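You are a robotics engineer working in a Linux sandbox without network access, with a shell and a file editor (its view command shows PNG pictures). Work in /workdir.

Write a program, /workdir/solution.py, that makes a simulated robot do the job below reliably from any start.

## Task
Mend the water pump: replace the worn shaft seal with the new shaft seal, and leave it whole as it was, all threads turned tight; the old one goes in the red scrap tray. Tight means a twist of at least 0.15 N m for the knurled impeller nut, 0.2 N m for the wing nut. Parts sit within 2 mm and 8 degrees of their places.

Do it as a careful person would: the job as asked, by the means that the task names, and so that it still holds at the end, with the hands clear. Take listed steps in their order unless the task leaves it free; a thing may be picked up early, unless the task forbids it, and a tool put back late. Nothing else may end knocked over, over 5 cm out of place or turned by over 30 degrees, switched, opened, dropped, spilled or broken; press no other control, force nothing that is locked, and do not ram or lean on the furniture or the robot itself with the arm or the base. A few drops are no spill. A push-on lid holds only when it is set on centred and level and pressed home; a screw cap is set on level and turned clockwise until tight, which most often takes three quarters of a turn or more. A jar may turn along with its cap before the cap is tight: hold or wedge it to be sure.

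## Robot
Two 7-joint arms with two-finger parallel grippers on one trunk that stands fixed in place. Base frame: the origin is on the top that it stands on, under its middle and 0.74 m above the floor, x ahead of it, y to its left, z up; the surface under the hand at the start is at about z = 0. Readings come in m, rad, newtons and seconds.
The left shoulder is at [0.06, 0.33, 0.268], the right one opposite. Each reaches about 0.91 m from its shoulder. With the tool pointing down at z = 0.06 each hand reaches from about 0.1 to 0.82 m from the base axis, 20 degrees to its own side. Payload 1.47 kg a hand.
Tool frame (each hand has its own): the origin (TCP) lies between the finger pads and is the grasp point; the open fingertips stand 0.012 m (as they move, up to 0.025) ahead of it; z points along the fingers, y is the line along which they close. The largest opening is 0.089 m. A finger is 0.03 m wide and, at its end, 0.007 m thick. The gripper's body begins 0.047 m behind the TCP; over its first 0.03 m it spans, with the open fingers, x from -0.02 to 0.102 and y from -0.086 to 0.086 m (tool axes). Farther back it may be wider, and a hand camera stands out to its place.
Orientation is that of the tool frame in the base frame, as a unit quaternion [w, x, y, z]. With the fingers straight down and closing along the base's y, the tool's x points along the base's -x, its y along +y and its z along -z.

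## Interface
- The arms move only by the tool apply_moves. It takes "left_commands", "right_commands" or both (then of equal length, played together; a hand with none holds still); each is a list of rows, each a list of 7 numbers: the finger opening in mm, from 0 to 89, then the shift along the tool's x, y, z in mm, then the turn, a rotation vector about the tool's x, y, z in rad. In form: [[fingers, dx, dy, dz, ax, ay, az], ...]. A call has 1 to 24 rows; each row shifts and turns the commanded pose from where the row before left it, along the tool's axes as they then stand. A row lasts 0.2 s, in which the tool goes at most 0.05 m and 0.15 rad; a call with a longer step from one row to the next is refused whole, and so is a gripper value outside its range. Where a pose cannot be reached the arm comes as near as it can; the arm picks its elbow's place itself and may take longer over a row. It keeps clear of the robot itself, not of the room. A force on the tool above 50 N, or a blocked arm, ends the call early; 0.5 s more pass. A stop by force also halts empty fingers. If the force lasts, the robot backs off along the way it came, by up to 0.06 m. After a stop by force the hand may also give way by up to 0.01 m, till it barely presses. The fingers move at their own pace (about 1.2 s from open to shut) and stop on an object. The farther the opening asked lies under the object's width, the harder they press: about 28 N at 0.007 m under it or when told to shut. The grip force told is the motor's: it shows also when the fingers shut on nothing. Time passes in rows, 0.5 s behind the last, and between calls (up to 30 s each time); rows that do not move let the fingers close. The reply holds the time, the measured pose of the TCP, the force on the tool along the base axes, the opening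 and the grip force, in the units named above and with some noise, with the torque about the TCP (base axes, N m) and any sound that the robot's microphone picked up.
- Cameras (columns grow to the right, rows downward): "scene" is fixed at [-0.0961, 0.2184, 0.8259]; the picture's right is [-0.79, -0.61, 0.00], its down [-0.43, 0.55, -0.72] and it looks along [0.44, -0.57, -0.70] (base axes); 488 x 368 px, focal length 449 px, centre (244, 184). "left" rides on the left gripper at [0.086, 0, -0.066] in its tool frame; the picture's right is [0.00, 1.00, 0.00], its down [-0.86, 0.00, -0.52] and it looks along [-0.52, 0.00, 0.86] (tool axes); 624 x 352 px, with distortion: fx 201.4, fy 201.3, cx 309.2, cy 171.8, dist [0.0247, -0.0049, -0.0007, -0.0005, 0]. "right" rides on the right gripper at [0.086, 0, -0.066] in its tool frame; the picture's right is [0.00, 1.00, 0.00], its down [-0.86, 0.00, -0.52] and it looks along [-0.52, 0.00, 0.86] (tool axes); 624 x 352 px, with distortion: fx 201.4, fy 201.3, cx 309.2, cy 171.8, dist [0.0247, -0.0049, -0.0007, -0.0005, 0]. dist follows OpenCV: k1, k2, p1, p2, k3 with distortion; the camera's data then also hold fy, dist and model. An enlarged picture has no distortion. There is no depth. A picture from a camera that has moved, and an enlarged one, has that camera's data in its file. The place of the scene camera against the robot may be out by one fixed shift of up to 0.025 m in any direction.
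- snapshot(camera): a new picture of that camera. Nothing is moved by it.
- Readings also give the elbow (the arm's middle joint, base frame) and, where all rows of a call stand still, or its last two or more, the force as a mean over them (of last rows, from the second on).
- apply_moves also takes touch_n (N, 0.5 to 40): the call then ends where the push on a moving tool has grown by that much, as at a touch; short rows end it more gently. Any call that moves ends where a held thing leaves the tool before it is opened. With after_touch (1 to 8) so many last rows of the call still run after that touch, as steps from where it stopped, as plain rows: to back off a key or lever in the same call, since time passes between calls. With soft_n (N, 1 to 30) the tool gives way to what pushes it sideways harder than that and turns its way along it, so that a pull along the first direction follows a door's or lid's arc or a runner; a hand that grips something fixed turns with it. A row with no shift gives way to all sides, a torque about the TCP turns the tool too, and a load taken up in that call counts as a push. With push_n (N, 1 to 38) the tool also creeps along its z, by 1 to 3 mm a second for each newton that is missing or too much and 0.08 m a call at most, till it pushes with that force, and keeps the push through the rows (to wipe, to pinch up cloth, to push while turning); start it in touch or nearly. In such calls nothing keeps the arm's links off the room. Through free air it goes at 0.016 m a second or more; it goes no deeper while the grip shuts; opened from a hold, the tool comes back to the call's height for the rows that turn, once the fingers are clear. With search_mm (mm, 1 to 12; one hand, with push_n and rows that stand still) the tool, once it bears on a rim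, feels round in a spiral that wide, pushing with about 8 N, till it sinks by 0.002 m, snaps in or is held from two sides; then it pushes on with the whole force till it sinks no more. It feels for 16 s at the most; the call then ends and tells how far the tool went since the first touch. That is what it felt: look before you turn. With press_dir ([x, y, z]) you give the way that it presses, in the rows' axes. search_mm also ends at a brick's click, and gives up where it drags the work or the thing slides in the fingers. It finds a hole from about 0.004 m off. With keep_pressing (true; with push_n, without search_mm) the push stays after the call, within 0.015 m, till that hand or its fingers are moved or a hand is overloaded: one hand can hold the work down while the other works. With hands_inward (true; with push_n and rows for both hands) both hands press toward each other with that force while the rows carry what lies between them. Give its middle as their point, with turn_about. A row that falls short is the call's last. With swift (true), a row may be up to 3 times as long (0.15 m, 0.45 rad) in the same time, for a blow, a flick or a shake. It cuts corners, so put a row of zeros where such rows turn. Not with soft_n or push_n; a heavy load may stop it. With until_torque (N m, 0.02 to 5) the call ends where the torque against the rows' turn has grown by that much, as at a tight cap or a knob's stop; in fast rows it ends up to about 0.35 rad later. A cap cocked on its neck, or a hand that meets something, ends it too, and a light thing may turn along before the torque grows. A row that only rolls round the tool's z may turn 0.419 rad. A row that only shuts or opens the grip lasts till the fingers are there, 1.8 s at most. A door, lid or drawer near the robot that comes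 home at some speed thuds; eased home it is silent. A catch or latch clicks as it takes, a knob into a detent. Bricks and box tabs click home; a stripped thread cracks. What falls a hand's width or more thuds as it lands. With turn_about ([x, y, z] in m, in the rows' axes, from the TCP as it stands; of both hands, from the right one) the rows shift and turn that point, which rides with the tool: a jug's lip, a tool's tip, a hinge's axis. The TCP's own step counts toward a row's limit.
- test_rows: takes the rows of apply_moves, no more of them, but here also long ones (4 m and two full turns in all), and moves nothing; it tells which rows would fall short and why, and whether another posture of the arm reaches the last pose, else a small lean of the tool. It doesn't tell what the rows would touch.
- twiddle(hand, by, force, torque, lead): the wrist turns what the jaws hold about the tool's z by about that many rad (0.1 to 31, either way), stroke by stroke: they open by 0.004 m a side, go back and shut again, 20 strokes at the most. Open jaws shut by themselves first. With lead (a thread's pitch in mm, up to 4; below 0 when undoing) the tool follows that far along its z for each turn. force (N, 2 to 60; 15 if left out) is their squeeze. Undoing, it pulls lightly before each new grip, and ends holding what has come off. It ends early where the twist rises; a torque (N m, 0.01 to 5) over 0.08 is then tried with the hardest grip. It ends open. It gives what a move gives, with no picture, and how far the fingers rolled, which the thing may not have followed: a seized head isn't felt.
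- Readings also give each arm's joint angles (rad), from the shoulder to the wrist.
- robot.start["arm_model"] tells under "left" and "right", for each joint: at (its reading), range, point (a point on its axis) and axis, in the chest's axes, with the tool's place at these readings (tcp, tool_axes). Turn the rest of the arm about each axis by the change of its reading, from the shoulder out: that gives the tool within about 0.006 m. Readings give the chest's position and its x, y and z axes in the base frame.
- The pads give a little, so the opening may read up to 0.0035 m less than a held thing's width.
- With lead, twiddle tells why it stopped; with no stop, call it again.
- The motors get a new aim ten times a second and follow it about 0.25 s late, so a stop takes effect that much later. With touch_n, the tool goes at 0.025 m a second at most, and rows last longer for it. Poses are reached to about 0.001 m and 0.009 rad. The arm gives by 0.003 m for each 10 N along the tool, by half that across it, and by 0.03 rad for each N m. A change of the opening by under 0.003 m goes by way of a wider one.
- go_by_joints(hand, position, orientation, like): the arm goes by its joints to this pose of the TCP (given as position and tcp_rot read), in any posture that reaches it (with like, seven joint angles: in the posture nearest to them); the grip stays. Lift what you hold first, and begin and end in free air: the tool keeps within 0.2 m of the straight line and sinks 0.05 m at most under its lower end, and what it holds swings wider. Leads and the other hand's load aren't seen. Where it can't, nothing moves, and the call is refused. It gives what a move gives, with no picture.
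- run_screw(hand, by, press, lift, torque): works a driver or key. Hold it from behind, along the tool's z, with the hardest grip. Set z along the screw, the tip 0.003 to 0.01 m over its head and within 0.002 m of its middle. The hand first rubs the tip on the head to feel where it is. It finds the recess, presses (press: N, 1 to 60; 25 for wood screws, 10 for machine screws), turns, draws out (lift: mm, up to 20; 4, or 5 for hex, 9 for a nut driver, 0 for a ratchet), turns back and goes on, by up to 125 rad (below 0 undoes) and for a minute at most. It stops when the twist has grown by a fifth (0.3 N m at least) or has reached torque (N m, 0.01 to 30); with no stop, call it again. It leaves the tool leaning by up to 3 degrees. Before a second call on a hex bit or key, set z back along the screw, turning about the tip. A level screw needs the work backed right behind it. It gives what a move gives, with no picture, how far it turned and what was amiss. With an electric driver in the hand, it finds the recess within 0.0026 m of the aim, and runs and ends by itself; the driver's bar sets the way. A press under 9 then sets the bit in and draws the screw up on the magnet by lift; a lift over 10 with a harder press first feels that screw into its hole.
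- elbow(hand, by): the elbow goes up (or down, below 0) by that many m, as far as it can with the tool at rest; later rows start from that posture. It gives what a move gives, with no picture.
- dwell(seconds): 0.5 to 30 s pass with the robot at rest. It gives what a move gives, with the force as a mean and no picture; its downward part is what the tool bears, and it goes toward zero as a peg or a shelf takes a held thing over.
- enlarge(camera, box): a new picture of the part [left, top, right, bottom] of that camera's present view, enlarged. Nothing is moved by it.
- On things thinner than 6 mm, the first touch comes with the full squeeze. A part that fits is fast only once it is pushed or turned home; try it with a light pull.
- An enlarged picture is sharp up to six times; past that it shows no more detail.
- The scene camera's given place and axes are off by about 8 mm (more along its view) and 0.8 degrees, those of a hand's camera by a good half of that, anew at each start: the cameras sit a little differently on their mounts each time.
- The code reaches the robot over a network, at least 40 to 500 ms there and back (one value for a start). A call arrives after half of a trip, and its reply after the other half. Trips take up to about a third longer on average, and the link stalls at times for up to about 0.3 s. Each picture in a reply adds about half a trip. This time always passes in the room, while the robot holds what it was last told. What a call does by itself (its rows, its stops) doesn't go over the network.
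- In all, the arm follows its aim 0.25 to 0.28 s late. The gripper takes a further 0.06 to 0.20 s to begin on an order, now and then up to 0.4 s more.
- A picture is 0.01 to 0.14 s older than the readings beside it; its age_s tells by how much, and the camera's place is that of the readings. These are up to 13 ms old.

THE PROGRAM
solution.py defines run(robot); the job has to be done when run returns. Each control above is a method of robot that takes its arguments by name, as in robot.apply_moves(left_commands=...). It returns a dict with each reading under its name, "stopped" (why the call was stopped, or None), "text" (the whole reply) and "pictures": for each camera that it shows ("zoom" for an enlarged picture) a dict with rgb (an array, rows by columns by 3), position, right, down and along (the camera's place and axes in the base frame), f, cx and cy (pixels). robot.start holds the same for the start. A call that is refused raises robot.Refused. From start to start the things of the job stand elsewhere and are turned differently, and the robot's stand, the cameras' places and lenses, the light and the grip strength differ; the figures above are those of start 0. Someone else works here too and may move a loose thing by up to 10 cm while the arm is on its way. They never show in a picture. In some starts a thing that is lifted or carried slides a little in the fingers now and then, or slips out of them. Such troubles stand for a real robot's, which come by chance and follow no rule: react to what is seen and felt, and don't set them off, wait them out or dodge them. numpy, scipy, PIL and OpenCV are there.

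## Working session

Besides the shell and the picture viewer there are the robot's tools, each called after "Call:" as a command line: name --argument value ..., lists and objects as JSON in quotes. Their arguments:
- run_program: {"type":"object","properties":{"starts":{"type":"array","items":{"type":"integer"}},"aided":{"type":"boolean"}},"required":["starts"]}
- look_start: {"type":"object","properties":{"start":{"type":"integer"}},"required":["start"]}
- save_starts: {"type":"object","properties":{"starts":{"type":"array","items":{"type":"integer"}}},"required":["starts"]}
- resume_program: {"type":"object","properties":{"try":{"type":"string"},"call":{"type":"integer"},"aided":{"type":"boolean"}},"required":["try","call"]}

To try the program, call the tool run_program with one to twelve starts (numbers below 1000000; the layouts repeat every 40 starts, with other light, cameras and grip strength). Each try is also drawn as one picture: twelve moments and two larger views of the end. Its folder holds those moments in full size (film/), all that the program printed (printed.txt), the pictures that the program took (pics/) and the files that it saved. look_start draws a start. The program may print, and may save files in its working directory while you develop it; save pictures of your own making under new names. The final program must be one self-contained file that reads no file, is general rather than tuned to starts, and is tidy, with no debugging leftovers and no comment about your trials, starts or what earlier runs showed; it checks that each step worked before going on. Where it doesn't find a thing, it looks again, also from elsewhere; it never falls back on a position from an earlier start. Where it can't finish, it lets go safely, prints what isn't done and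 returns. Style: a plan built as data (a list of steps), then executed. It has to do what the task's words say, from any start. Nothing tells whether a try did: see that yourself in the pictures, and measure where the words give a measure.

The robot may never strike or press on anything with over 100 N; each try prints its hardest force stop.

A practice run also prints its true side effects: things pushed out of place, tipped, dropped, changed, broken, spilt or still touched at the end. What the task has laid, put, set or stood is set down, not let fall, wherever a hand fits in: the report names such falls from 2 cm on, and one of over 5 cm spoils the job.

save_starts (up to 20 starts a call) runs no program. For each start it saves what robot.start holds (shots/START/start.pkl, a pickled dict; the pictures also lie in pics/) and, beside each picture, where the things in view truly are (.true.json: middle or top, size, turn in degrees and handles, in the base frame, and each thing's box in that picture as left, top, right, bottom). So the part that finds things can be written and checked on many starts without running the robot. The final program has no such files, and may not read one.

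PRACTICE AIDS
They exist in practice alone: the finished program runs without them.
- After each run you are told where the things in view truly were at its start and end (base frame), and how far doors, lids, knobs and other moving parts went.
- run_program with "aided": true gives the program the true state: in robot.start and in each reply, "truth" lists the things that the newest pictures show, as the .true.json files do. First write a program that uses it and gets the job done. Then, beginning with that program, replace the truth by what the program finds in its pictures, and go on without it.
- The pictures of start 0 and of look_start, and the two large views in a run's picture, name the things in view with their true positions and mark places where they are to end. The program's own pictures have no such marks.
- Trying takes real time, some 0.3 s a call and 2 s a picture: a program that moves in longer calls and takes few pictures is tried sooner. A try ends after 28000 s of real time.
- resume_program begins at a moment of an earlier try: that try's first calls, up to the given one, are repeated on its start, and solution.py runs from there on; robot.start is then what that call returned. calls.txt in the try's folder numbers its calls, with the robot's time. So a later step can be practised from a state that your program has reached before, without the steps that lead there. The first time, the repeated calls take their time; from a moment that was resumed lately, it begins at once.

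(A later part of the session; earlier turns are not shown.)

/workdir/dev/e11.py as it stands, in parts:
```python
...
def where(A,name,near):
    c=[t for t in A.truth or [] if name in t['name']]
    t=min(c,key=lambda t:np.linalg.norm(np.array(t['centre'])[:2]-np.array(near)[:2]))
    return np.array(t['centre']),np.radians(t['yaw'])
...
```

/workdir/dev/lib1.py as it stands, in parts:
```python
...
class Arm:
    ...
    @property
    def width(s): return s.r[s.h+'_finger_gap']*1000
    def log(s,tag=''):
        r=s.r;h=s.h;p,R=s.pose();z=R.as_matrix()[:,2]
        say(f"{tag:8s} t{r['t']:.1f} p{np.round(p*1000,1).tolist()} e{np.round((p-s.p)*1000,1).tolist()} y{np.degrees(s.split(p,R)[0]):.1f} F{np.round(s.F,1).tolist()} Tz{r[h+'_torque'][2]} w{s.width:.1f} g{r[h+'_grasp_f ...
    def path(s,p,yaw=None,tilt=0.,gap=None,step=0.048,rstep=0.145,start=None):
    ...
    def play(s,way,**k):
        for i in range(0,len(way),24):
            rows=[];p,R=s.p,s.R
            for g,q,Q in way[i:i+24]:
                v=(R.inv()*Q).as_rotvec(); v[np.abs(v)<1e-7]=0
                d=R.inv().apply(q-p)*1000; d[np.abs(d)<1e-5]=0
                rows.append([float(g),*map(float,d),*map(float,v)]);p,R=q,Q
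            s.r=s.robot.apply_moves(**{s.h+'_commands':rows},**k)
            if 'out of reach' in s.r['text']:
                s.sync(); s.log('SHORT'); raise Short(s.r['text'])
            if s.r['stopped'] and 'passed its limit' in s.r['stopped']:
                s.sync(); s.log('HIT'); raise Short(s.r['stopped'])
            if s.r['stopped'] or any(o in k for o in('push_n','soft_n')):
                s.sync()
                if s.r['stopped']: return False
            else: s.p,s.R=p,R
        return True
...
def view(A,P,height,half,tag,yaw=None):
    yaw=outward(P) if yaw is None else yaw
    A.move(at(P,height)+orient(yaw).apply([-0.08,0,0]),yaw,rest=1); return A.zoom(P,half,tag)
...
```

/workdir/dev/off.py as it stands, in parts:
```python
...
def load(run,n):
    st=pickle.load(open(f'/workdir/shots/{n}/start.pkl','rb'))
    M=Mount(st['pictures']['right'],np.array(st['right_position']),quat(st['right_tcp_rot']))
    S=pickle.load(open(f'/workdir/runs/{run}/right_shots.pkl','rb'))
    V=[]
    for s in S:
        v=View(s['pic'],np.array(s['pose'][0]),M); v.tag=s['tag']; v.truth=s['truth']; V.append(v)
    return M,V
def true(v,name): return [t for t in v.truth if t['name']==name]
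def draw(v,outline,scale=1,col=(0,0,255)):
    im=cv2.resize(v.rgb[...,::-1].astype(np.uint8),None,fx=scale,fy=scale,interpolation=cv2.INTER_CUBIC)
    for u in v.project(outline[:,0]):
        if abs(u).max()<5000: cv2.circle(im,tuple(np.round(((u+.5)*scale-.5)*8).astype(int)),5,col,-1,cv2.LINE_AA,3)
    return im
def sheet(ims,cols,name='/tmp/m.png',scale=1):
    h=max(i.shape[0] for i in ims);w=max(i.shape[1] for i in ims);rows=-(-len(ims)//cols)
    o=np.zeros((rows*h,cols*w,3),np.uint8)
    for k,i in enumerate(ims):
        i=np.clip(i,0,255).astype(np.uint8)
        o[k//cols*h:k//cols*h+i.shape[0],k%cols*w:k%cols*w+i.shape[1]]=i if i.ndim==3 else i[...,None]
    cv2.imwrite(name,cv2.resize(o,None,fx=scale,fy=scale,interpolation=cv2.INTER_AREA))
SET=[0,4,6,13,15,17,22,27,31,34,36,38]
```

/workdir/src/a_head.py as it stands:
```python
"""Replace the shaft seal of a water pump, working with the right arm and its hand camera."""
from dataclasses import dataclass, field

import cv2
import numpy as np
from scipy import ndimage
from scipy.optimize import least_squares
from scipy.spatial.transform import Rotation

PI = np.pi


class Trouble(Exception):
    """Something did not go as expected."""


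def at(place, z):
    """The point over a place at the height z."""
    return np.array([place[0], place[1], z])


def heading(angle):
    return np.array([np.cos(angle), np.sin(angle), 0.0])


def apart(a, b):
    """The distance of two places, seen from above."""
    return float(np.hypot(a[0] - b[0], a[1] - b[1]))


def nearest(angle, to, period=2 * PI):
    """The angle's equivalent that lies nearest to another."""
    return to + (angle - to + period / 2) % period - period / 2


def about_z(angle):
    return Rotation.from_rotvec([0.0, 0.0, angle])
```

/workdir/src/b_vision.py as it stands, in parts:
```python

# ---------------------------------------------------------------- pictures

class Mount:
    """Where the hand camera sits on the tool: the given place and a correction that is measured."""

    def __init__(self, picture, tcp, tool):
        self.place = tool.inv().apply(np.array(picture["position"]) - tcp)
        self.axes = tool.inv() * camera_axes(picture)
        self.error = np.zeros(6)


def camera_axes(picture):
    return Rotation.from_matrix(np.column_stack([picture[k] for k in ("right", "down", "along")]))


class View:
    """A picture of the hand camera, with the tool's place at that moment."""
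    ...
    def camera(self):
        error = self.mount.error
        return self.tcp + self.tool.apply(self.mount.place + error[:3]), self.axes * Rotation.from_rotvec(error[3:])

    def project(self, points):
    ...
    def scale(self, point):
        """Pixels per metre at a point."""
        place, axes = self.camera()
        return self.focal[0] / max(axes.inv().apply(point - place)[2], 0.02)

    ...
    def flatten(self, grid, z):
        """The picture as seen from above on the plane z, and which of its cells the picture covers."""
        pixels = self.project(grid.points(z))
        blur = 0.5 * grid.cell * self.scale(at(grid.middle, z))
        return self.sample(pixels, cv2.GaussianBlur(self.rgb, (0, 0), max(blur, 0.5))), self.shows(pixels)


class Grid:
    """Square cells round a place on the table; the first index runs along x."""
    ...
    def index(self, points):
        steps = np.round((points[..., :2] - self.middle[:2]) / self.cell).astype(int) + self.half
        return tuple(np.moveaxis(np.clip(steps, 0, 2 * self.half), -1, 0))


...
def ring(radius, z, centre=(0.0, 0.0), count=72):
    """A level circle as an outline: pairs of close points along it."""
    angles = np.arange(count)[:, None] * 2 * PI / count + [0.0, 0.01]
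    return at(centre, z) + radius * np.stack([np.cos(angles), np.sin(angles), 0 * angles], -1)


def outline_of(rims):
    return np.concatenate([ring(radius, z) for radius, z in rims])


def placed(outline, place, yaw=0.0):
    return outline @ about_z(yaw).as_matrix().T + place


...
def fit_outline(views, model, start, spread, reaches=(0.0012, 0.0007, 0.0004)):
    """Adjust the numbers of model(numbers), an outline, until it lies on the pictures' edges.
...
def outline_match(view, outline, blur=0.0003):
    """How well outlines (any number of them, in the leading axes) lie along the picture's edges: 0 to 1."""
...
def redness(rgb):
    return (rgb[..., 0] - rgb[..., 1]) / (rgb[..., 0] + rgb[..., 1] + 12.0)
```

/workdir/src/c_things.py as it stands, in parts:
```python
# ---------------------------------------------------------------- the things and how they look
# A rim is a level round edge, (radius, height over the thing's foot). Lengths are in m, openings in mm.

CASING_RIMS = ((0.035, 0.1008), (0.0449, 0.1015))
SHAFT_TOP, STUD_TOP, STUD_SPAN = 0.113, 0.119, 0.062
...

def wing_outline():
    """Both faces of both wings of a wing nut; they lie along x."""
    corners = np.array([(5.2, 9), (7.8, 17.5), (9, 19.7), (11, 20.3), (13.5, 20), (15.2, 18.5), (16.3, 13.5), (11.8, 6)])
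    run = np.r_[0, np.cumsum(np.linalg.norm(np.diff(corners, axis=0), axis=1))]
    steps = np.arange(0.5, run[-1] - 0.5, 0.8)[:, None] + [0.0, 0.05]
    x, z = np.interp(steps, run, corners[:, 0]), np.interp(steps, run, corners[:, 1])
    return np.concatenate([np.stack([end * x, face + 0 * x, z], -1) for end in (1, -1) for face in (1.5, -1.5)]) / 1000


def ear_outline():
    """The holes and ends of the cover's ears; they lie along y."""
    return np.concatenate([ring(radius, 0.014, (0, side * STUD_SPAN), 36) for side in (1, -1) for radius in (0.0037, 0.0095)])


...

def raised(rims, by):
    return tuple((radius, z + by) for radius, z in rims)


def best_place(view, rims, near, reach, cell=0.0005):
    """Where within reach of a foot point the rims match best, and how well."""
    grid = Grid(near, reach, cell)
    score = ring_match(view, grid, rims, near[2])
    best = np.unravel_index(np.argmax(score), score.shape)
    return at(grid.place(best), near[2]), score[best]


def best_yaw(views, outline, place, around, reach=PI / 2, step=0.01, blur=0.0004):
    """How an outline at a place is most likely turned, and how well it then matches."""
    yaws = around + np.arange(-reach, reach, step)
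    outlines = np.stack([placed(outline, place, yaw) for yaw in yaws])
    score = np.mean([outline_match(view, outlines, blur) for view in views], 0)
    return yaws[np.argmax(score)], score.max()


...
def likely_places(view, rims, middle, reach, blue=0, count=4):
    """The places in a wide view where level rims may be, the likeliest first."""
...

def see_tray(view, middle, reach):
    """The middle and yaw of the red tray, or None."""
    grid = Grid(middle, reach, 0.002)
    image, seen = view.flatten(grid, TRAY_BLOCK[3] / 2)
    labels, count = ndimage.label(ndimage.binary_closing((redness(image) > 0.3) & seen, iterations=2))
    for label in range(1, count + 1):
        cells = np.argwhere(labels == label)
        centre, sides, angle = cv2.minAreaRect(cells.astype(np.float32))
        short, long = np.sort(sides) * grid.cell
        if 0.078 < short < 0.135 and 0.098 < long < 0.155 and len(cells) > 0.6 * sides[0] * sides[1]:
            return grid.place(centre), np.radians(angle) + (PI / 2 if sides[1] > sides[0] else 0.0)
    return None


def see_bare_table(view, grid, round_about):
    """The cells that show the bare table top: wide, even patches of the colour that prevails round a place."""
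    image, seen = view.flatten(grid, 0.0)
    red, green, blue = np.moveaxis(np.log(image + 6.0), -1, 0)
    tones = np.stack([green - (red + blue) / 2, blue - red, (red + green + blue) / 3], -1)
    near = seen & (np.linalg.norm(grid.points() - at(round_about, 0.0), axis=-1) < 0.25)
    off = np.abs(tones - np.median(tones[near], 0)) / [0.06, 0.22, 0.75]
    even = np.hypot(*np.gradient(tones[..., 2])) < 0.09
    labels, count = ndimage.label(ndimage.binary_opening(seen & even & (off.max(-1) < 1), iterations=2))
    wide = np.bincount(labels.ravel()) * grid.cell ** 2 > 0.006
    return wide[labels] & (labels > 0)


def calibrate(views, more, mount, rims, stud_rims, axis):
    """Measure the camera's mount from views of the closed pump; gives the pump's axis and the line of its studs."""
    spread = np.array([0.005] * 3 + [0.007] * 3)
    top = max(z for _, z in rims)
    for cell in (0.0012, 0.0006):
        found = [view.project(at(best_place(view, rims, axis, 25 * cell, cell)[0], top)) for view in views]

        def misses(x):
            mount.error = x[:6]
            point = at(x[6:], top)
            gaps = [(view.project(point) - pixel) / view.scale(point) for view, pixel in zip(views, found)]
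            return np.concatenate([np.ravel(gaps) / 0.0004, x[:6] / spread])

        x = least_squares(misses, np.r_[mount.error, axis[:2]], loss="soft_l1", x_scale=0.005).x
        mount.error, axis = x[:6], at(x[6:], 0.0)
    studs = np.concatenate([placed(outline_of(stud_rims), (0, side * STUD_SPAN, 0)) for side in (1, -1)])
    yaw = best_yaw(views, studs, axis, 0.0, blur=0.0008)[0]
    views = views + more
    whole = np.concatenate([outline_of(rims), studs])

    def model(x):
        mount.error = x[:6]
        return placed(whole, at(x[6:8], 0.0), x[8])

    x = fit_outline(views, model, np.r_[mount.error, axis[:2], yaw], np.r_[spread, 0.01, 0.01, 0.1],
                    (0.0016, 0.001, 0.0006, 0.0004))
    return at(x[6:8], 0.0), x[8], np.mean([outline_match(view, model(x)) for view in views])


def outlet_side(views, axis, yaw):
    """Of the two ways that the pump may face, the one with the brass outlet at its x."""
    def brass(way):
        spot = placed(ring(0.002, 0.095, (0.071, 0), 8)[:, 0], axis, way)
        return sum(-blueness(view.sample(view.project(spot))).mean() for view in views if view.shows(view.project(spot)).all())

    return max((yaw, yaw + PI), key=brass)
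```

View /tmp/m.png

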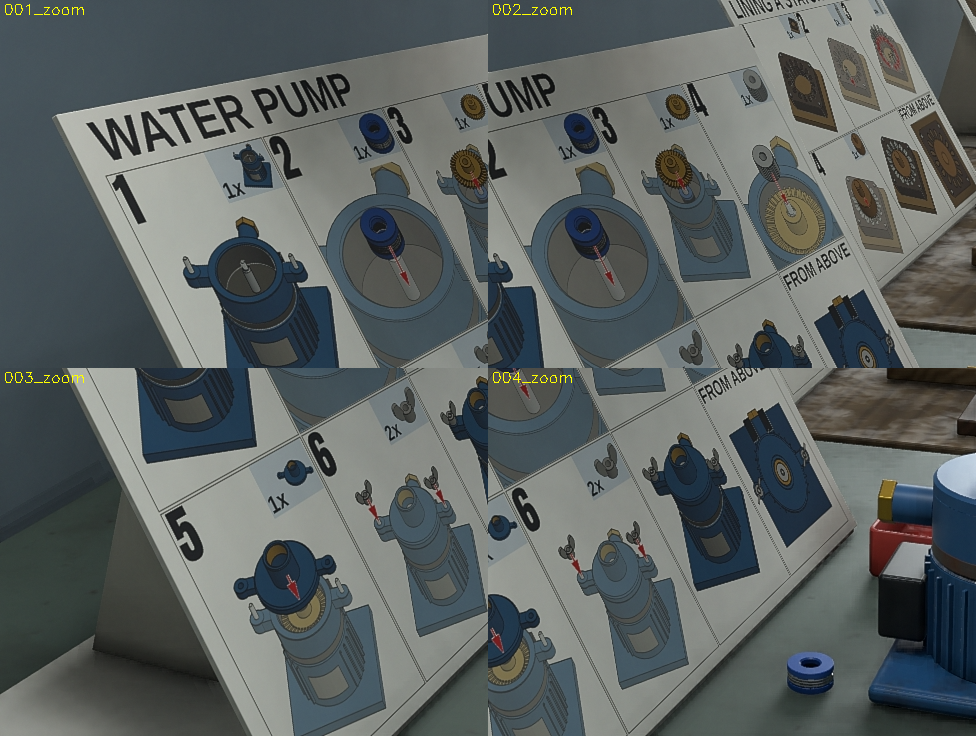

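```bash
cd /workdir && python3 - <<'E'
p='src/c_things.py'; s=open(p).read()
old=s[s.index("CASING_RIMS = "):s.index("def wing_outline")]
new='''# A block is (x from, x to, y from, y to, height), a drum an upright cylinder (radius, height).
# The pump's x runs from its axis toward the outlet, its y through the two studs.

COVER_RIMS, COVER_SEAT = ((0.01455, 0.040), (0.0199, 0.040), (0.0449, 0.0125)), 0.096
CASING_RIMS = ((0.035, 0.1008), (0.0449, 0.1015))
HUB_RIMS, HUB_SEAT = ((0.00695, 0.009), (0.00333, 0.009)), 0.110
SHAFT_TOP, STUD_TOP, STUD_SPAN = 0.113, 0.119, 0.062
PUMP_BLOCKS = ((-0.065, 0.065, -0.065, 0.065, 0.010), (0.0, 0.072, -0.025, 0.025, 0.056),
               (0.0, 0.075, -0.012, 0.012, 0.098), (-0.010, 0.010, -0.072, 0.072, 0.102),
               (-0.003, 0.003, -0.065, 0.065, STUD_TOP))
PUMP_DRUMS = ((0.048, 0.102),)
TRAY_HALF, TRAY_WALL, TRAY_TOP, TRAY_FLOOR = np.array([0.055, 0.045]), 0.005, 0.032, 0.004
PITCH, THREAD = 0.001, 0.006
GOOD_MATCH = 0.45


'''
s=s.replace("openings in mm.\n\n"+old,"openings in mm.\n"+new)
old=s[s.index("def ear_outline"):s.index("def raised")]
new='''def ear_outline(z):
    """The ends of the two ears that the studs go through; they lie along y."""
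    outer_half = ring(0.0095, z, (0, STUD_SPAN), 48)[:25]
    return np.concatenate([outer_half, outer_half * [-1, -1, 1]])


def on_studs(outline):
    return np.concatenate([outline + [0, side * STUD_SPAN, 0] for side in (1, -1)])


def tray_outline():
    corners = np.array([(1, 1), (-1, 1), (-1, -1), (1, -1), (1, 1)])
    steps = (np.arange(4)[:, None] + np.linspace(0.15, 0.85, 12)).reshape(-1, 1) + [0.0, 0.01]
    x, y = (np.interp(steps, range(5), corners[:, k]) for k in (0, 1))
    return np.concatenate([np.stack([x * half[0], y * half[1], TRAY_TOP + 0 * x], -1)
                           for half in (TRAY_HALF, TRAY_HALF - TRAY_WALL)])


def tray_blocks():
    (x, y), wall = TRAY_HALF, TRAY_WALL
    return ((-x, x, -y, y, TRAY_FLOOR), (-x, wall - x, -y, y, TRAY_TOP), (x - wall, x, -y, y, TRAY_TOP),
            (-x, x, -y, wall - y, TRAY_TOP), (-x, x, y - wall, y, TRAY_TOP))


@dataclass(eq=False)
class Part:
    name: str
    rims: tuple
    drums: tuple                # they enclose it
    width: float                # between the fingers
    opening: float              # of the fingers round it
    grip: float                 # height of the TCP over its foot
    seat: float                 # height of its foot on the pump
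    marks: np.ndarray = None    # edges that show how it is turned
    blue: int = 0               # 1 if it is blue, -1 if it is not, 0 if its colour tells nothing
    stud: int = 0               # the side of the stud that it sits on; 0 for the pump's axis
    flat: bool = False          # gripped by flat faces, which lie along its x
    stroke: float = 0.0         # a nut's turn in one grip
    torque: float = 0.0         # the twist that a nut has to be felt to take
    nip: float = 0.0            # the turn that it is given beyond that
    state: str = "pump"         # or "hand", "table", "tray", "lost"
    place: np.ndarray = None    # of its foot
    yaw: float = 0.0
    turns: float = 0.0          # how far a nut stands from its seat

    @property
    def radius(self):
        return max(radius for radius, _ in self.drums)

    @property
    def height(self):
        return max(height for _, height in self.drums)


def make_parts():
    seal = dict(rims=((0.01255, 0.012), (0.0053, 0.0112)), drums=((0.0125, 0.012),),
                width=25, opening=35, grip=0.0272, seat=0.076)
    wing_nut = dict(rims=HUB_RIMS, drums=((0.0165, 0.020),), marks=wing_outline(), flat=True,
                    width=3.2, opening=42, grip=0.0355, seat=HUB_SEAT, stroke=PI, torque=0.28, nip=0.06)
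    cover_marks = np.concatenate([ear_outline(0.014), on_studs(ring(0.0037, 0.014, count=36))])
    parts = [
        Part("first wing nut", stud=1, **wing_nut),
        Part("second wing nut", stud=-1, **wing_nut),
        Part("cover", COVER_RIMS, ((0.072, 0.016), (0.020, 0.040)), marks=cover_marks, blue=1,
             width=40, opening=54, grip=0.046, seat=COVER_SEAT),
        Part("knurled nut", ((0.0106, 0.012), (0.0034, 0.012)), ((0.011, 0.012),),
             width=22, opening=32, grip=0.028, seat=0.104, stroke=4.6, torque=0.18, nip=0.3),
        Part("impeller", ((0.01095, 0.016), (0.0053, 0.016), (0.0239, 0.006)), ((0.033, 0.010), (0.011, 0.016)),
             blue=-1, width=22, opening=33, grip=0.0332, seat=0.088),
        Part("worn seal", blue=-1, **seal),
        Part("new seal", blue=1, state="lost", **seal),
    ]
    return {part.name: part for part in parts}


'''
s=s.replace(old,new)
old=s[s.index("def see_tray"):s.index("def see_bare_table")]
new='''def see_pump(view, closed, near, reach, yaw):
    """The axis and yaw of the pump, with its cover on or off, or None."""
    rims = raised(COVER_RIMS, COVER_SEAT) if closed else CASING_RIMS
    outline = outline_of(rims)
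    axis, _ = best_place(view, rims, near, reach)
    axis[:2] = fit_outline([view], lambda x: placed(outline, at(x, 0.0)), axis[:2], [0.002] * 2, (0.0008, 0.0005))
    if outline_match(view, placed(outline, axis)) < GOOD_MATCH:
        return None
    marks = np.concatenate([ear_outline(HUB_SEAT if closed else 0.102), on_studs(ring(0.002, STUD_TOP, count=16))])
    (turned, best), (_, kept) = best_yaw([view], marks, axis, yaw), best_yaw([view], marks, axis, yaw, 0.015)
    return axis, turned if best > kept + 0.1 else yaw


def see_tray(view, middle, reach):
    """The middle and yaw of the red tray, or None."""
    grid, outline = Grid(middle, reach, 0.002), tray_outline()
    image, seen = view.flatten(grid, TRAY_TOP)
    labels, count = ndimage.label(ndimage.binary_closing((redness(image) > 0.3) & seen, iterations=2))
    for label in range(1, count + 1):
        cells = np.argwhere(labels == label)
        centre, sides, angle = cv2.minAreaRect(cells.astype(np.float32))
        short, long = np.sort(sides) * grid.cell
        if 0.078 < short < 0.135 and 0.098 < long < 0.155 and len(cells) > 0.6 * sides[0] * sides[1]:
            shifts = Grid(grid.place(centre), 0.016, 0.002).points().reshape(-1, 3)
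            poses = [(*shift[:2], np.radians(angle) + turn) for turn in (0, PI / 2) for shift in shifts]
            outlines = np.stack([placed(outline, at(pose, 0.0), pose[2]) for pose in poses])
            pose = poses[np.argmax(outline_match(view, outlines, 0.0015))]
            pose = fit_outline([view], lambda x: placed(outline, at(x, 0.0), x[2]), pose, [0.004, 0.004, 0.1], (0.003, 0.002))
            return at(pose, 0.0), pose[2]
    return None


'''
s=s.replace(old,new)
old=s[s.index("def calibrate"):s.index("def outlet_side")]
new='''def fit_mount(views, mount, axis):
    """Measure the camera's mount from views of the cover taken from all sides; gives the pump's axis and yaw."""
    rims = raised(COVER_RIMS, COVER_SEAT)
    top = max(z for _, z in rims)
    for cell in (0.0012, 0.0006):
        found = [view.project(at(best_place(view, rims, axis, 25 * cell, cell)[0], top)) for view in views]

        def misses(x):
            mount.error = x[:6]
            point = at(x[6:], top)
            gaps = [(view.project(point) - pixel) / view.scale(point) for view, pixel in zip(views, found)]
            return np.concatenate([np.ravel(gaps) / 0.0004, x[:6] / mount.spread])

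        x = least_squares(misses, np.r_[mount.error, axis[:2]], loss="soft_l1", x_scale=0.005).x
        mount.error, axis = x[:6], at(x[6:], 0.0)
    return axis, best_yaw(views, on_studs(outline_of(raised(HUB_RIMS, HUB_SEAT))), axis, 0.0, blur=0.0008)[0]


def refine_mount(views, mount, axis, yaw):
    """Fit the mount and the closed pump to all its rims; gives the pump's axis and yaw, and how well they match."""
    whole = np.concatenate([outline_of(raised(COVER_RIMS, COVER_SEAT)), on_studs(outline_of(raised(HUB_RIMS, HUB_SEAT)))])

    def model(x):
        mount.error = x[:6]
        return placed(whole, at(x[6:8], 0.0), x[8])

    x = fit_outline(views, model, np.r_[mount.error, axis[:2], yaw], np.r_[mount.spread, 0.01, 0.01, 0.1],
                    (0.0016, 0.001, 0.0006, 0.0004))
    return at(x[6:8], 0.0), x[8], [outline_match(view, model(x)) for view in views]


'''
s=s.replace(old,new)
open(p,'w').write(s)
p='src/b_vision.py'; s=open(p).read()
s=s.replace('''a correction that is measured."""

''','''a correction that is measured."""
    spread = np.array([0.005] * 3 + [0.007] * 3)

''')
open(p,'w').write(s)
E
cat > src/d_arm.py <<'E'


# ---------------------------------------------------------------- the arm

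UP = [0, 0, -1]                 # in the axes of a tool that points down
MOST_SHIFT, MOST_TURN, MOST_ROLL, MOST_ROWS = 0.048, 0.145, 0.41, 24
MOST_TWIST = 2.3                # of the wrist, from where the camera faces away from the shoulder
NEAREST, FARTHEST = 0.187, 0.66  # of the wrist, from the shoulder's axis


@dataclass(eq=False)
class Stance:
    """A pose of the tool, fingers down: the TCP, the heading of the camera's side, and the wrist's lean that way."""
    place: np.ndarray
    yaw: float
    tilt: float = 0.0

    @property
    def tool(self):
        return Rotation.from_euler("ZXY", [self.yaw, PI, -self.tilt])

    def higher(self, by):
        return Stance(self.place + [0, 0, by], self.yaw, self.tilt)

    def level(self, z):
        return self.higher(z - self.place[2])


class Arm:
    """One arm with its gripper and camera. Its aim is the commanded pose, from which the next row goes on."""

    def __init__(self, robot, hand):
        self.robot, self.hand, self.reading = robot, hand, robot.start
        self.shoulder = at(np.add(robot.start["chest position"], robot.start["arm_model"][hand]["point"][0]), 0.0)
        self.aim, self.opening = (self.tcp, self.tool), min(self.gap, 89.0)
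        self.mount = Mount(robot.start["pictures"][hand], self.tcp, self.tool)

    def read(self, name):
        return self.reading[f"{self.hand}_{name}"]

    @property
    def tcp(self):
        return np.array(self.read("position"))

    @property
    def tool(self):
        w, x, y, z = self.read("tcp_rot")
        return Rotation.from_quat([x, y, z, w])

    @property
    def gap(self):
        return self.read("finger_gap") * 1000

    @property
    def stance(self):
        place, tool = self.aim
        _, side, ahead = tool.as_matrix().T
        yaw = nearest(np.arctan2(side[0], -side[1]), self.facing(place, self.read("joint angles")[6]))
        return Stance(place, yaw, np.arcsin(-ahead @ heading(yaw)))

    @property
    def twist(self):
        return self.facing(self.aim[0]) - self.stance.yaw

    def facing(self, place, twist=0.0):
        """The yaw that the tool has over a place with the wrist at this twist."""
        return np.arctan2(place[1] - self.shoulder[1], place[0] - self.shoulder[0]) - twist

    def spans(self, stance):
        """Whether a stance lies in the ring and the twist that the arm works in."""
        wrist = stance.place - stance.tool.apply([0, 0, 0.25])
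        return NEAREST <= apart(wrist, self.shoulder) <= FARTHEST and abs(self.facing(stance.place) - stance.yaw) <= MOST_TWIST

    def reaches(self, stances):
        rows = self.rows(stances, cut=False)
        return "fall short" not in self.robot.test_rows(**{f"{self.hand}_commands": rows})["text"]

    def way(self, start, goal, step=MOST_SHIFT):
        """Stances from one to another, on a curve round the shoulder."""
        ends = np.array([[apart(s.place, self.shoulder), self.facing(s.place), s.place[2], s.yaw, s.tilt] for s in (start, goal)])
        out, swing, rise, turn, lean = np.abs(ends[1] - ends[0])
        count = int(max(np.linalg.norm([out, swing * ends[:, 0].max(), rise]) / step, (turn + lean) / MOST_TURN) * 1.02) + 1
        return [Stance(at(self.shoulder + radius * heading(azimuth), z), yaw, tilt)
                for radius, azimuth, z, yaw, tilt in np.linspace(*ends, count + 1)[1:]]

    def rows(self, stances, origin=None, cut=True):
        """The rows that lead through stances, from the aim or another pose."""
        (place, tool), rows = origin or self.aim, []
        for stance in stances:
            shift, turn = stance.place - place, (tool.inv() * stance.tool).as_rotvec()
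            pieces = int(cut * max(np.linalg.norm(shift) / MOST_SHIFT, np.linalg.norm(turn) / MOST_TURN)) + 1
            for _ in range(pieces):
                rows.append([self.opening, *tool.inv().apply(shift / pieces) * 1000, *turn / pieces])
                place, tool = place + shift / pieces, tool * Rotation.from_rotvec(turn / pieces)
        return np.array(rows).tolist()

    def still(self, count=1):
        return [[self.opening, 0, 0, 0, 0, 0, 0]] * count

    def rolling(self, angle, step=MOST_ROLL):
        """Rows that turn the tool about its own axis, counter-clockwise from above."""
        count = int(abs(angle) / step) + 1
        return [[self.opening, 0, 0, 0, 0, 0, -float(angle) / count]] * count

    def send(self, rows, **options):
        """Play rows. Tells whether a touch, a torque or a search that was asked for ended them."""
        for first in range(0, len(rows), MOST_ROWS):
            some = rows[first:first + MOST_ROWS]
            self.reading = self.robot.apply_moves(**{f"{self.hand}_commands": some}, **options)
            stop, short = self.reading["stopped"], "out of reach" in self.reading["text"]
            for row in some:
                place, tool = self.aim
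                self.aim = place + tool.apply(row[1:4]) / 1000, tool * Rotation.from_rotvec(row[4:])
            if stop or short or "push_n" in options:
                self.aim = self.tcp, self.tool
            if short:
                raise Trouble("a pose is out of reach")
            if stop and (not options or any(words in stop for words in ("left the tool", "passed its limit", "blocked"))):
                raise Trouble(stop)
            if stop:
                return True
        return False

    def go(self, goal, step=MOST_SHIFT, rest=1, **options):
        return self.send(self.rows(self.way(self.stance, goal, step)) + self.still(rest), **options)

    def settle(self, goal, then=()):
        """Make up what the measured pose lacks of a stance, and take that as the aim."""
        rows = self.rows([goal], (self.tcp, self.tool))
        self.send(rows + list(then))
        self.aim = goal.place, goal.tool

    def grip(self, opening):
        self.opening = opening
        self.send(self.still())

    def unfold(self, stance):
        """Go to a stance by the joints, into a posture from which the wrist can turn far both ways."""
        x, y, z, w = stance.tool.as_quat().tolist()
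        azimuth = float(self.facing(stance.place))
        self.reading = self.robot.go_by_joints(hand=self.hand, position=stance.place.tolist(), orientation=[w, x, y, z],
                                               like=[azimuth, -0.5, 0.0, 2.2, 0.0, 1.3, azimuth - float(stance.yaw)])
        self.aim = stance.place, stance.tool
        if np.linalg.norm(self.tcp - stance.place) > 0.02:
            self.aim = self.tcp, self.tool
            raise Trouble("the arm did not get over the table")

    def snapshot(self):
        return View(self.robot.snapshot(camera=self.hand)["pictures"][self.hand], self.tcp, self.mount)

    def zoom(self, point, reach):
        """An enlarged view of what lies within reach of a point."""
        whole = View({**self.robot.start["pictures"][self.hand], **self.mount.axes_at(self.tool)}, self.tcp, self.mount)
        size = np.array(whole.rgb.shape[1::-1], float)
        half = size / size[1] * np.clip(reach * whole.scale(point), size[1] / 12, size[1] / 2 - 1)
        middle = np.clip(whole.project(point), half, size - half)
        box = np.r_[middle - half, middle + half].astype(int).tolist()
        return View(self.robot.enlarge(camera=self.hand, box=box)["pictures"]["zoom"], self.tcp, self.mount)
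E
python3 - <<'E'
p='/workdir/src/b_vision.py'; s=open(p).read()
s=s.replace('''        self.error = np.zeros(6)
''','''        self.error = np.zeros(6)

    def axes_at(self, tool):
        return dict(zip(CAMERA_AXES, (tool * self.axes).as_matrix().T))
''').replace('''[picture[k] for k in ("right", "down", "along")]''','[picture[name] for name in CAMERA_AXES]').replace('''class Mount:''','''CAMERA_AXES = ("right", "down", "along")


class Mount:''')
open(p,'w').write(s)
E
cat > src/e_bench.py <<'E'


# ---------------------------------------------------------------- the bench, and the room that the hand needs

def fingertips(opening):
    """How far the fingertips stand ahead of the TCP; they swing forward as they shut."""
    return np.sqrt(0.055 ** 2 - (opening / 2000 - 0.009) ** 2) - 0.030


def box_points(x, y, z):
    steps = [np.linspace(low, high, int((high - low) / spacing) + 2) for (low, high), spacing in zip((x, y, z), (0.007, 0.007, 0.04))]
    return np.stack(np.meshgrid(*steps), -1).reshape(-1, 3)


@lru_cache(maxsize=None)
def hand_points(opening):
    """Points that fill the hand, in the tool's frame."""
    half = opening / 2000
    fingers = np.concatenate([box_points((-0.015, 0.015), (half, half + 0.011), (-0.012, fingertips(opening))),
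                              box_points((-0.015, 0.015), (half, half + 0.028), (-0.012, 0.004))])
    return np.concatenate([
        fingers, fingers * [1, -1, 1],
        box_points((-0.020, 0.020), (-half - 0.042, half + 0.042), (-0.047, -0.012)),       # the fingers' links
        box_points((-0.038, 0.038), (-0.055, 0.055), (-0.150, -0.077)),                     # the body
        box_points((-0.056, -0.030), (-0.020, 0.020), (-0.130, -0.077)),                    # its socket
        box_points((0.030, 0.105), (-0.020, 0.020), (-0.085, -0.047)),                      # the camera
        box_points((-0.048, 0.048), (-0.048, 0.048), (-0.190, -0.150)),                     # the wrist
    ])


@dataclass(eq=False)
class Hold:
    """How a part sits in the fingers."""
    part: Part
    foot: np.ndarray            # in the tool's frame
    turn: float                 # the part's yaw less the tool's
    tilt: float                 # of the tool, when the part is upright

    def stance(self, foot, yaw, tilt=None):
        """The stance with this yaw that puts the part's foot at a point."""
        stance = Stance(foot, yaw, self.tilt if tilt is None else tilt)
        stance.place = foot - stance.tool.apply(self.foot)
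        return stance

    def points(self):
        underside = np.concatenate([ring(self.part.radius * share, 0.0, count=36)[:, 0] for share in (0.3, 0.65, 1.0)])
        return self.foot + Stance(self.foot, 0.0, self.tilt).tool.inv().apply(underside)


class Bench:
    """What is known of the table: where the things stand and how high they are."""

    def __init__(self, shoulders):
        self.shoulders, self.parts = shoulders, make_parts()
        self.pump, self.pump_yaw, self.tray, self.tray_yaw = None, 0.0, None, 0.0
        self.grid = Grid(shoulders[0] + [0.2, 0.15, 0], 0.6, 0.004)
        self.bare = np.zeros(self.grid.points().shape[:2], bool)
        self.others = np.zeros(self.bare.shape)

    @property
    def closed(self):
        return self.parts["cover"].state == "pump"

    def seat(self, part):
        """Where a part's foot is on the pump; a nut stands as high as it is unscrewed."""
        return placed(np.array([0, part.stud * STUD_SPAN, part.seat + part.turns * PITCH]), self.pump, self.pump_yaw)

    def chart(self, views):
        """Mark the bare table, and take every large unknown patch for the foot of something steep and tall."""
        self.bare = np.any([see_bare_table(view, self.grid, self.pump) for view in views], 0)
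        known = self.bare.copy()
        for place, radius in [(self.pump, 0.12), (self.tray, 0.085), *[(shoulder, 0.14) for shoulder in self.shoulders]]:
            known |= np.linalg.norm(self.grid.points() - place, axis=-1) < radius
        inside = ndimage.distance_transform_edt(~known) * self.grid.cell
        large = ndimage.distance_transform_edt(inside < 0.045) * self.grid.cell < 0.045
        self.others = np.where(large, np.minimum(3 * inside, 0.29), 0.0)

    def solids(self, without):
        """Place, yaw, blocks and drums of each known thing."""
        yield np.zeros(3), 0.0, (), ((0.04, 0.6),)
        for shoulder in self.shoulders:
            yield shoulder, 0.0, (), ((0.062, 0.06),)
        if self.pump is not None:
            yield self.pump, self.pump_yaw, PUMP_BLOCKS, PUMP_DRUMS
            for part in self.parts.values():
                if part is not without and part.state in ("pump", "table", "tray"):
                    yield self.seat(part) if part.state == "pump" else part.place, 0.0, (), part.drums
        if self.tray is not None:
            yield self.tray, self.tray_yaw, tray_blocks(), ()

    def heights(self, points, margin, without=None):
        """The height of what stands under points, or within a margin of them."""
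        top = self.others[self.grid.index(points)]
        top = np.where(top > 0, np.minimum(top + 3 * margin, 0.29), 0.0)
        for place, yaw, blocks, drums in self.solids(without):
            x, y, _ = np.moveaxis(placed(points - place, 0.0, -yaw), -1, 0)
            for x0, x1, y0, y1, height in blocks:
                outside = np.hypot(x - np.clip(x, x0, x1), y - np.clip(y, y0, y1))
                top = np.maximum(top, (outside <= margin) * (place[2] + height))
            for radius, height in drums:
                top = np.maximum(top, (np.hypot(x, y) <= radius + margin) * (place[2] + height))
        return top

    def lacking(self, stances, points, margin, without=None):
        """For each stance, how much higher it has to be for points of the tool to keep a margin from all things."""
        points = np.stack([stance.place + stance.tool.apply(points) for stance in stances])
        top = self.heights(points, margin, without)
        return (top + (top > TRAY_FLOOR) * margin / 2 - points[..., 2]).max(1)

    def room(self, stances, points, without=None):
        """For each stance, about how far points of the tool stay from all things, up to 16 mm."""
        return 0.004 * sum(self.lacking(stances, points, margin, without) < 0.0005 for margin in (0.003, 0.007, 0.011, 0.016))

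    def free_places(self, part):
        """Bare places within the arm's reach where a part may stand for a while, the best first."""
        points = self.grid.points()

        def away(place):
            return np.linalg.norm(points - at(place, 0.0), axis=-1)

        room = ndimage.distance_transform_edt(self.bare) * self.grid.cell
        taken = [(self.pump, 0.11), (self.tray, 0.07)]
        taken += [(other.place, other.radius + 0.005) for other in self.parts.values() if other is not part and other.state == "table"]
        for place, radius in taken:
            room = np.minimum(room, away(place) - radius)
        spare = room - part.radius
        cost = away(self.pump) - 3 * np.minimum(spare, 0.04)
        cost[(spare < 0.005) | (away(self.shoulders[0]) < NEAREST + 0.04) | (away(self.shoulders[0]) > FARTHEST - 0.03)] = np.inf
        cost[away(self.shoulders[1]) < 0.15 + part.radius] = np.inf
        while np.isfinite(cost.min()):
            place = points[np.unravel_index(np.argmin(cost), cost.shape)]
            yield place
            cost[away(place) < 0.03] = np.inf
E
sed -i 's/^from dataclasses import dataclass, field$/from dataclasses import dataclass\nfrom functools import lru_cache/' src/a_head.py
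sed -i 's/\[a-c\]_/[a-e]_/' dev/off.py
cat > dev/t7.py <<'E'
exec(open('/workdir/dev/off.py').read())
ims=[];cal={}
for n in SET:
    t0=time.time()
    M,V=load(f'019_start{n}',n); P=np.array(true(V[0],'pump cover')[0]['centre']); P[2]=0
    c=likely_places(V[0],raised(COVER_RIMS,COVER_SEAT),(0.28,-0.15),0.35,1)[0]
    cv=[v for v in V if v.tag=='cal']
    ax,yaw=fit_mount(cv,M,c); ax,yaw,q=refine_mount(cv+[v for v in V if v.tag=='stud'],M,ax,yaw); cal[n]=M.error
    T=[t for v in V for t in true(v,'scrap tray')][0]
    R=[see_tray(v,P,0.4) for v in V[:4]+V[-2:]]
    print(n,np.array(q),'tray',[(round(apart(r[0],T['centre'])*1000),round(np.degrees(nearest(r[1]-np.radians(T['yaw']),0,PI)))) if r else None for r in R],round(time.time()-t0))
    print('   ',[(r and (round(apart(r[0],P)*1000,1),round(np.degrees(r[1]),1))) for r in [see_pump(v,True,ax,0.01,yaw+.3) for v in cv]])
    B=Bench([np.array([.06,-.33,0]),np.array([.06,.33,0])]); B.pump,B.pump_yaw=ax,yaw; B.tray,B.tray_yaw=[r for r in R if r][0]
    N=B.parts['new seal']; N.state='table'; N.place=at([t for v in V for t in true(v,'new shaft seal')][0]['centre'],0)
    B.chart(V[:4])
    for p in list(B.parts.values())[:5]:
        p.place=next(B.free_places(p),None)
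        if p.place is None: print('no place',p.name)
        else: p.state='table'
    H=B.heights(B.grid.points(),0.0)
    im=np.stack([B.bare*80.,np.sqrt(H/.3)*255,(H>0)*120.],-1)
    ims.append(im[::-1,::-1][30:260,10:290])
pickle.dump(cal,open('/tmp/cal3.pkl','wb'))
sheet(ims,4,scale=1.3)
E
python3 dev/t7.py
```

```text
0 [0.78 0.62 0.76 0.6  0.73 0.26 0.26] tray [(2, -1), (1, 0), None, (3, 0), (5, 0), (5, 0)] 6
    [(0.3, np.float64(0.0)), (0.6, np.float64(-0.5)), (0.7, np.float64(0.0)), (0.5, np.float64(0.0)), (0.3, np.float64(0.0))]
4 [0.78 0.69 0.68 0.61 0.77 0.27 0.21] tray [(6, 1), (1, 1), (3, 3), (9, 0), (4, 0), (5, 1)] 5
    [(0.2, np.float64(-0.6)), (0.3, np.float64(0.0)), (0.4, np.float64(0.0)), (0.2, np.float64(-0.6)), (0.3, np.float64(0.0))]
6 [0.53 0.44 0.7  0.48 0.54 0.22 0.26] tray [(3, 0), (2, 0), None, (2, 0), (3, 0), (2, 0)] 4
    [(0.1, np.float64(-0.0)), (0.4, np.float64(-0.0)), (0.0, np.float64(-0.0)), (0.2, np.float64(81.9)), (0.6, np.float64(-0.0))]
13 [0.79 0.58 0.72 0.63 0.75 0.26 0.25] tray [(2, 2), (3, 0), (1, 1), (5, 0), (4, 0), (5, 0)] 3
    [(0.3, np.float64(0.1)), (0.4, np.float64(0.1)), (0.2, np.float64(0.1)), (0.4, np.float64(0.1)), (0.3, np.float64(0.1))]
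15 [0.76 0.58 0.67 0.67 0.75 0.27 0.26] tray [(9, 1), (1, 0), None, (6, 0), (5, 0), (6, 0)] 3
    [(0.2, np.float64(-0.6)), (0.3, np.float64(-0.6)), (0.0, np.float64(-0.0)), (0.6, np.float64(-0.6)), (0.7, np.float64(-0.0))]
17 [0.78 0.6  0.59 0.57 0.7  0.26 0.13] tray [(3, 0), (5, 0), (6, -1), (3, 0), (5, 0), (2, 0)] 4
    [(0.5, np.float64(0.4)), (0.3, np.float64(0.4)), (0.5, np.float64(1.0)), (0.3, np.float64(0.4)), (0.4, np.float64(0.4))]
22 [0.79 0.65 0.73 0.65 0.78 0.26 0.24] tray [(6, 0), (4, 2), (1, 1), (5, 0), (6, 0), (5, 0)] 4
    [(0.2, np.float64(0.2)), (0.3, np.float64(-0.3)), (0.4, np.float64(0.8)), (0.2, np.float64(0.2)), (0.4, np.float64(0.2))]
27 [0.76 0.7  0.65 0.61 0.8  0.25 0.23] tray [(3, 0), (2, 2), (4, 1), (10, 1), (6, 1), (3, 1)] 4
    [(0.2, np.float64(-0.5)), (0.3, np.float64(0.1)), (0.2, np.float64(0.1)), (0.3, np.float64(-0.5)), (0.5, np.float64(0.1))]
31 [0.79 0.66 0.59 0.41 0.53 0.26 0.29] tray [(3, 0), (4, -1), None, (3, 1), (3, 0), (2, 0)] 3
    [(0.2, np.float64(-0.0)), (0.2, np.float64(-0.0)), (0.2, np.float64(0.6)), (0.1, np.float64(-0.0)), (0.2, np.float64(-0.0))]
34 [0.74 0.68 0.66 0.64 0.78 0.26 0.21] tray [(5, 0), (1, -1), None, (4, 0), (5, 0), (5, 0)] 3
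    [(0.3, np.float64(-0.2)), (0.3, np.float64(-0.2)), (0.2, np.float64(-0.2)), (0.4, np.float64(-0.8)), (0.1, np.float64(-0.2))]
36 [0.76 0.71 0.62 0.58 0.8  0.26 0.2 ] tray [(6, 1), (5, 2), (3, 2), (5, 1), (5, 1), (3, 1)] 4
    [(0.1, np.float64(0.4)), (0.4, np.float64(-0.1)), (0.2, np.float64(0.4)), (0.3, np.float64(-0.1)), (0.3, np.float64(0.4))]
38 [0.78 0.67 0.8  0.62 0.74 0.26 0.24] tray [(7, 1), (2, 1), None, (4, 0), (5, 0), (5, 0)] 3
    [(0.2, np.float64(-0.5)), (0.4, np.float64(0.1)), (0.2, np.float64(0.1)), (0.4, np.float64(-0.5)), (0.7, np.float64(0.1))]
```

View /tmp/m.png

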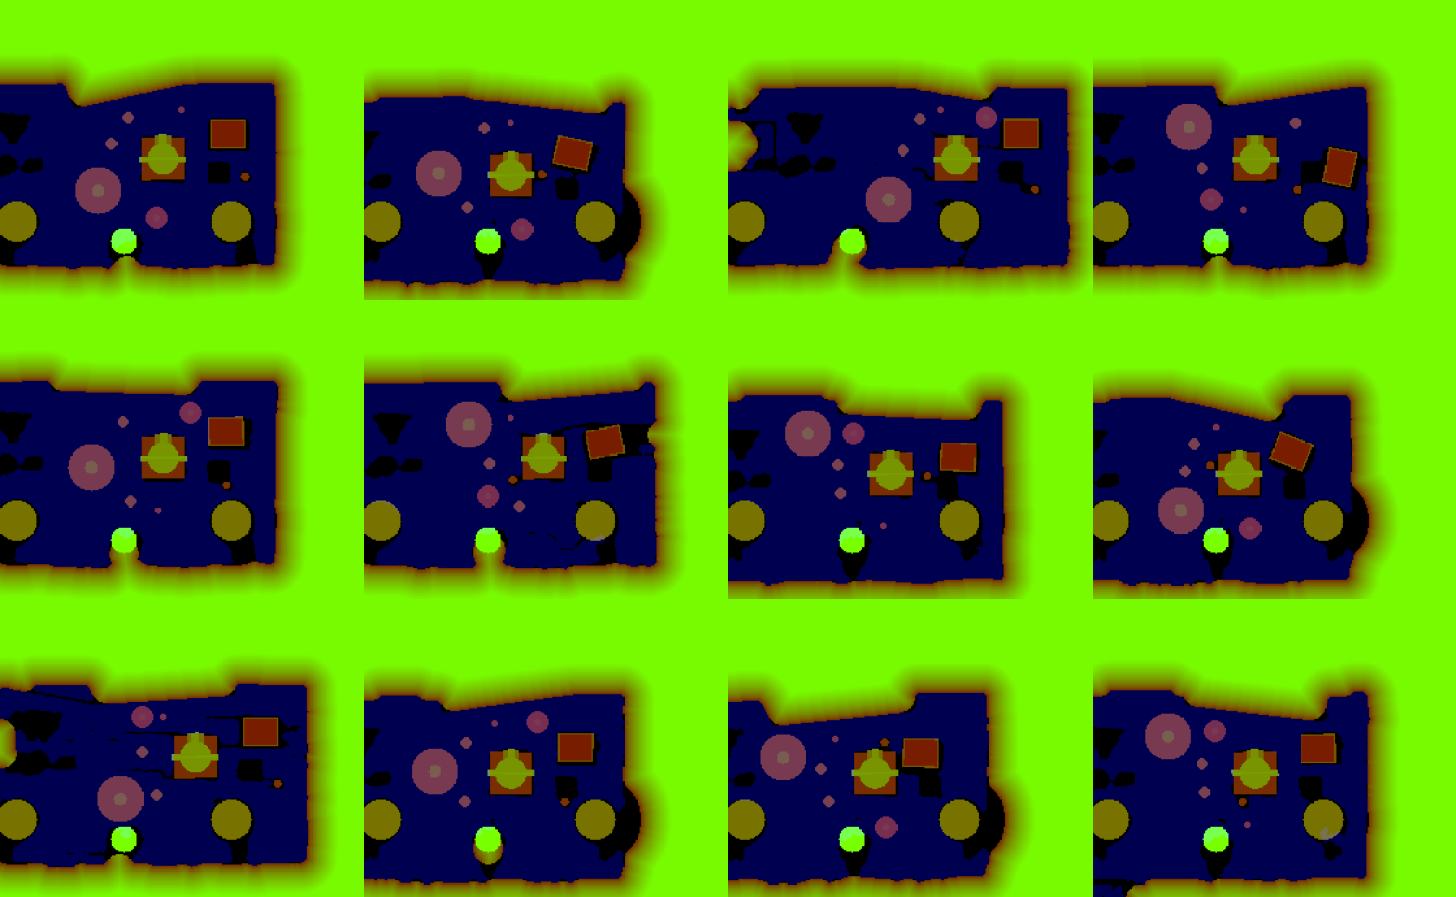

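```bash
cd /workdir && cat > dev/t8.py <<'E'
exec(open('/workdir/dev/off.py').read())
ims=[];cal=pickle.load(open('/tmp/cal3.pkl','rb'))
for n in (0,13,22,36):
    M,V=load(f'019_start{n}',n); M.error=cal[n]
    T=[t for v in V for t in true(v,'scrap tray')][0]
    v=[v for v in V if v.tag=='scrap'][0]
    ims.append(draw(v,placed(tray_outline(),at(T['centre'],0),np.radians(T['yaw'])),1,(0,255,0)))
sheet(ims,2)
E
python3 dev/t8.py
```

```text
(no output)
```

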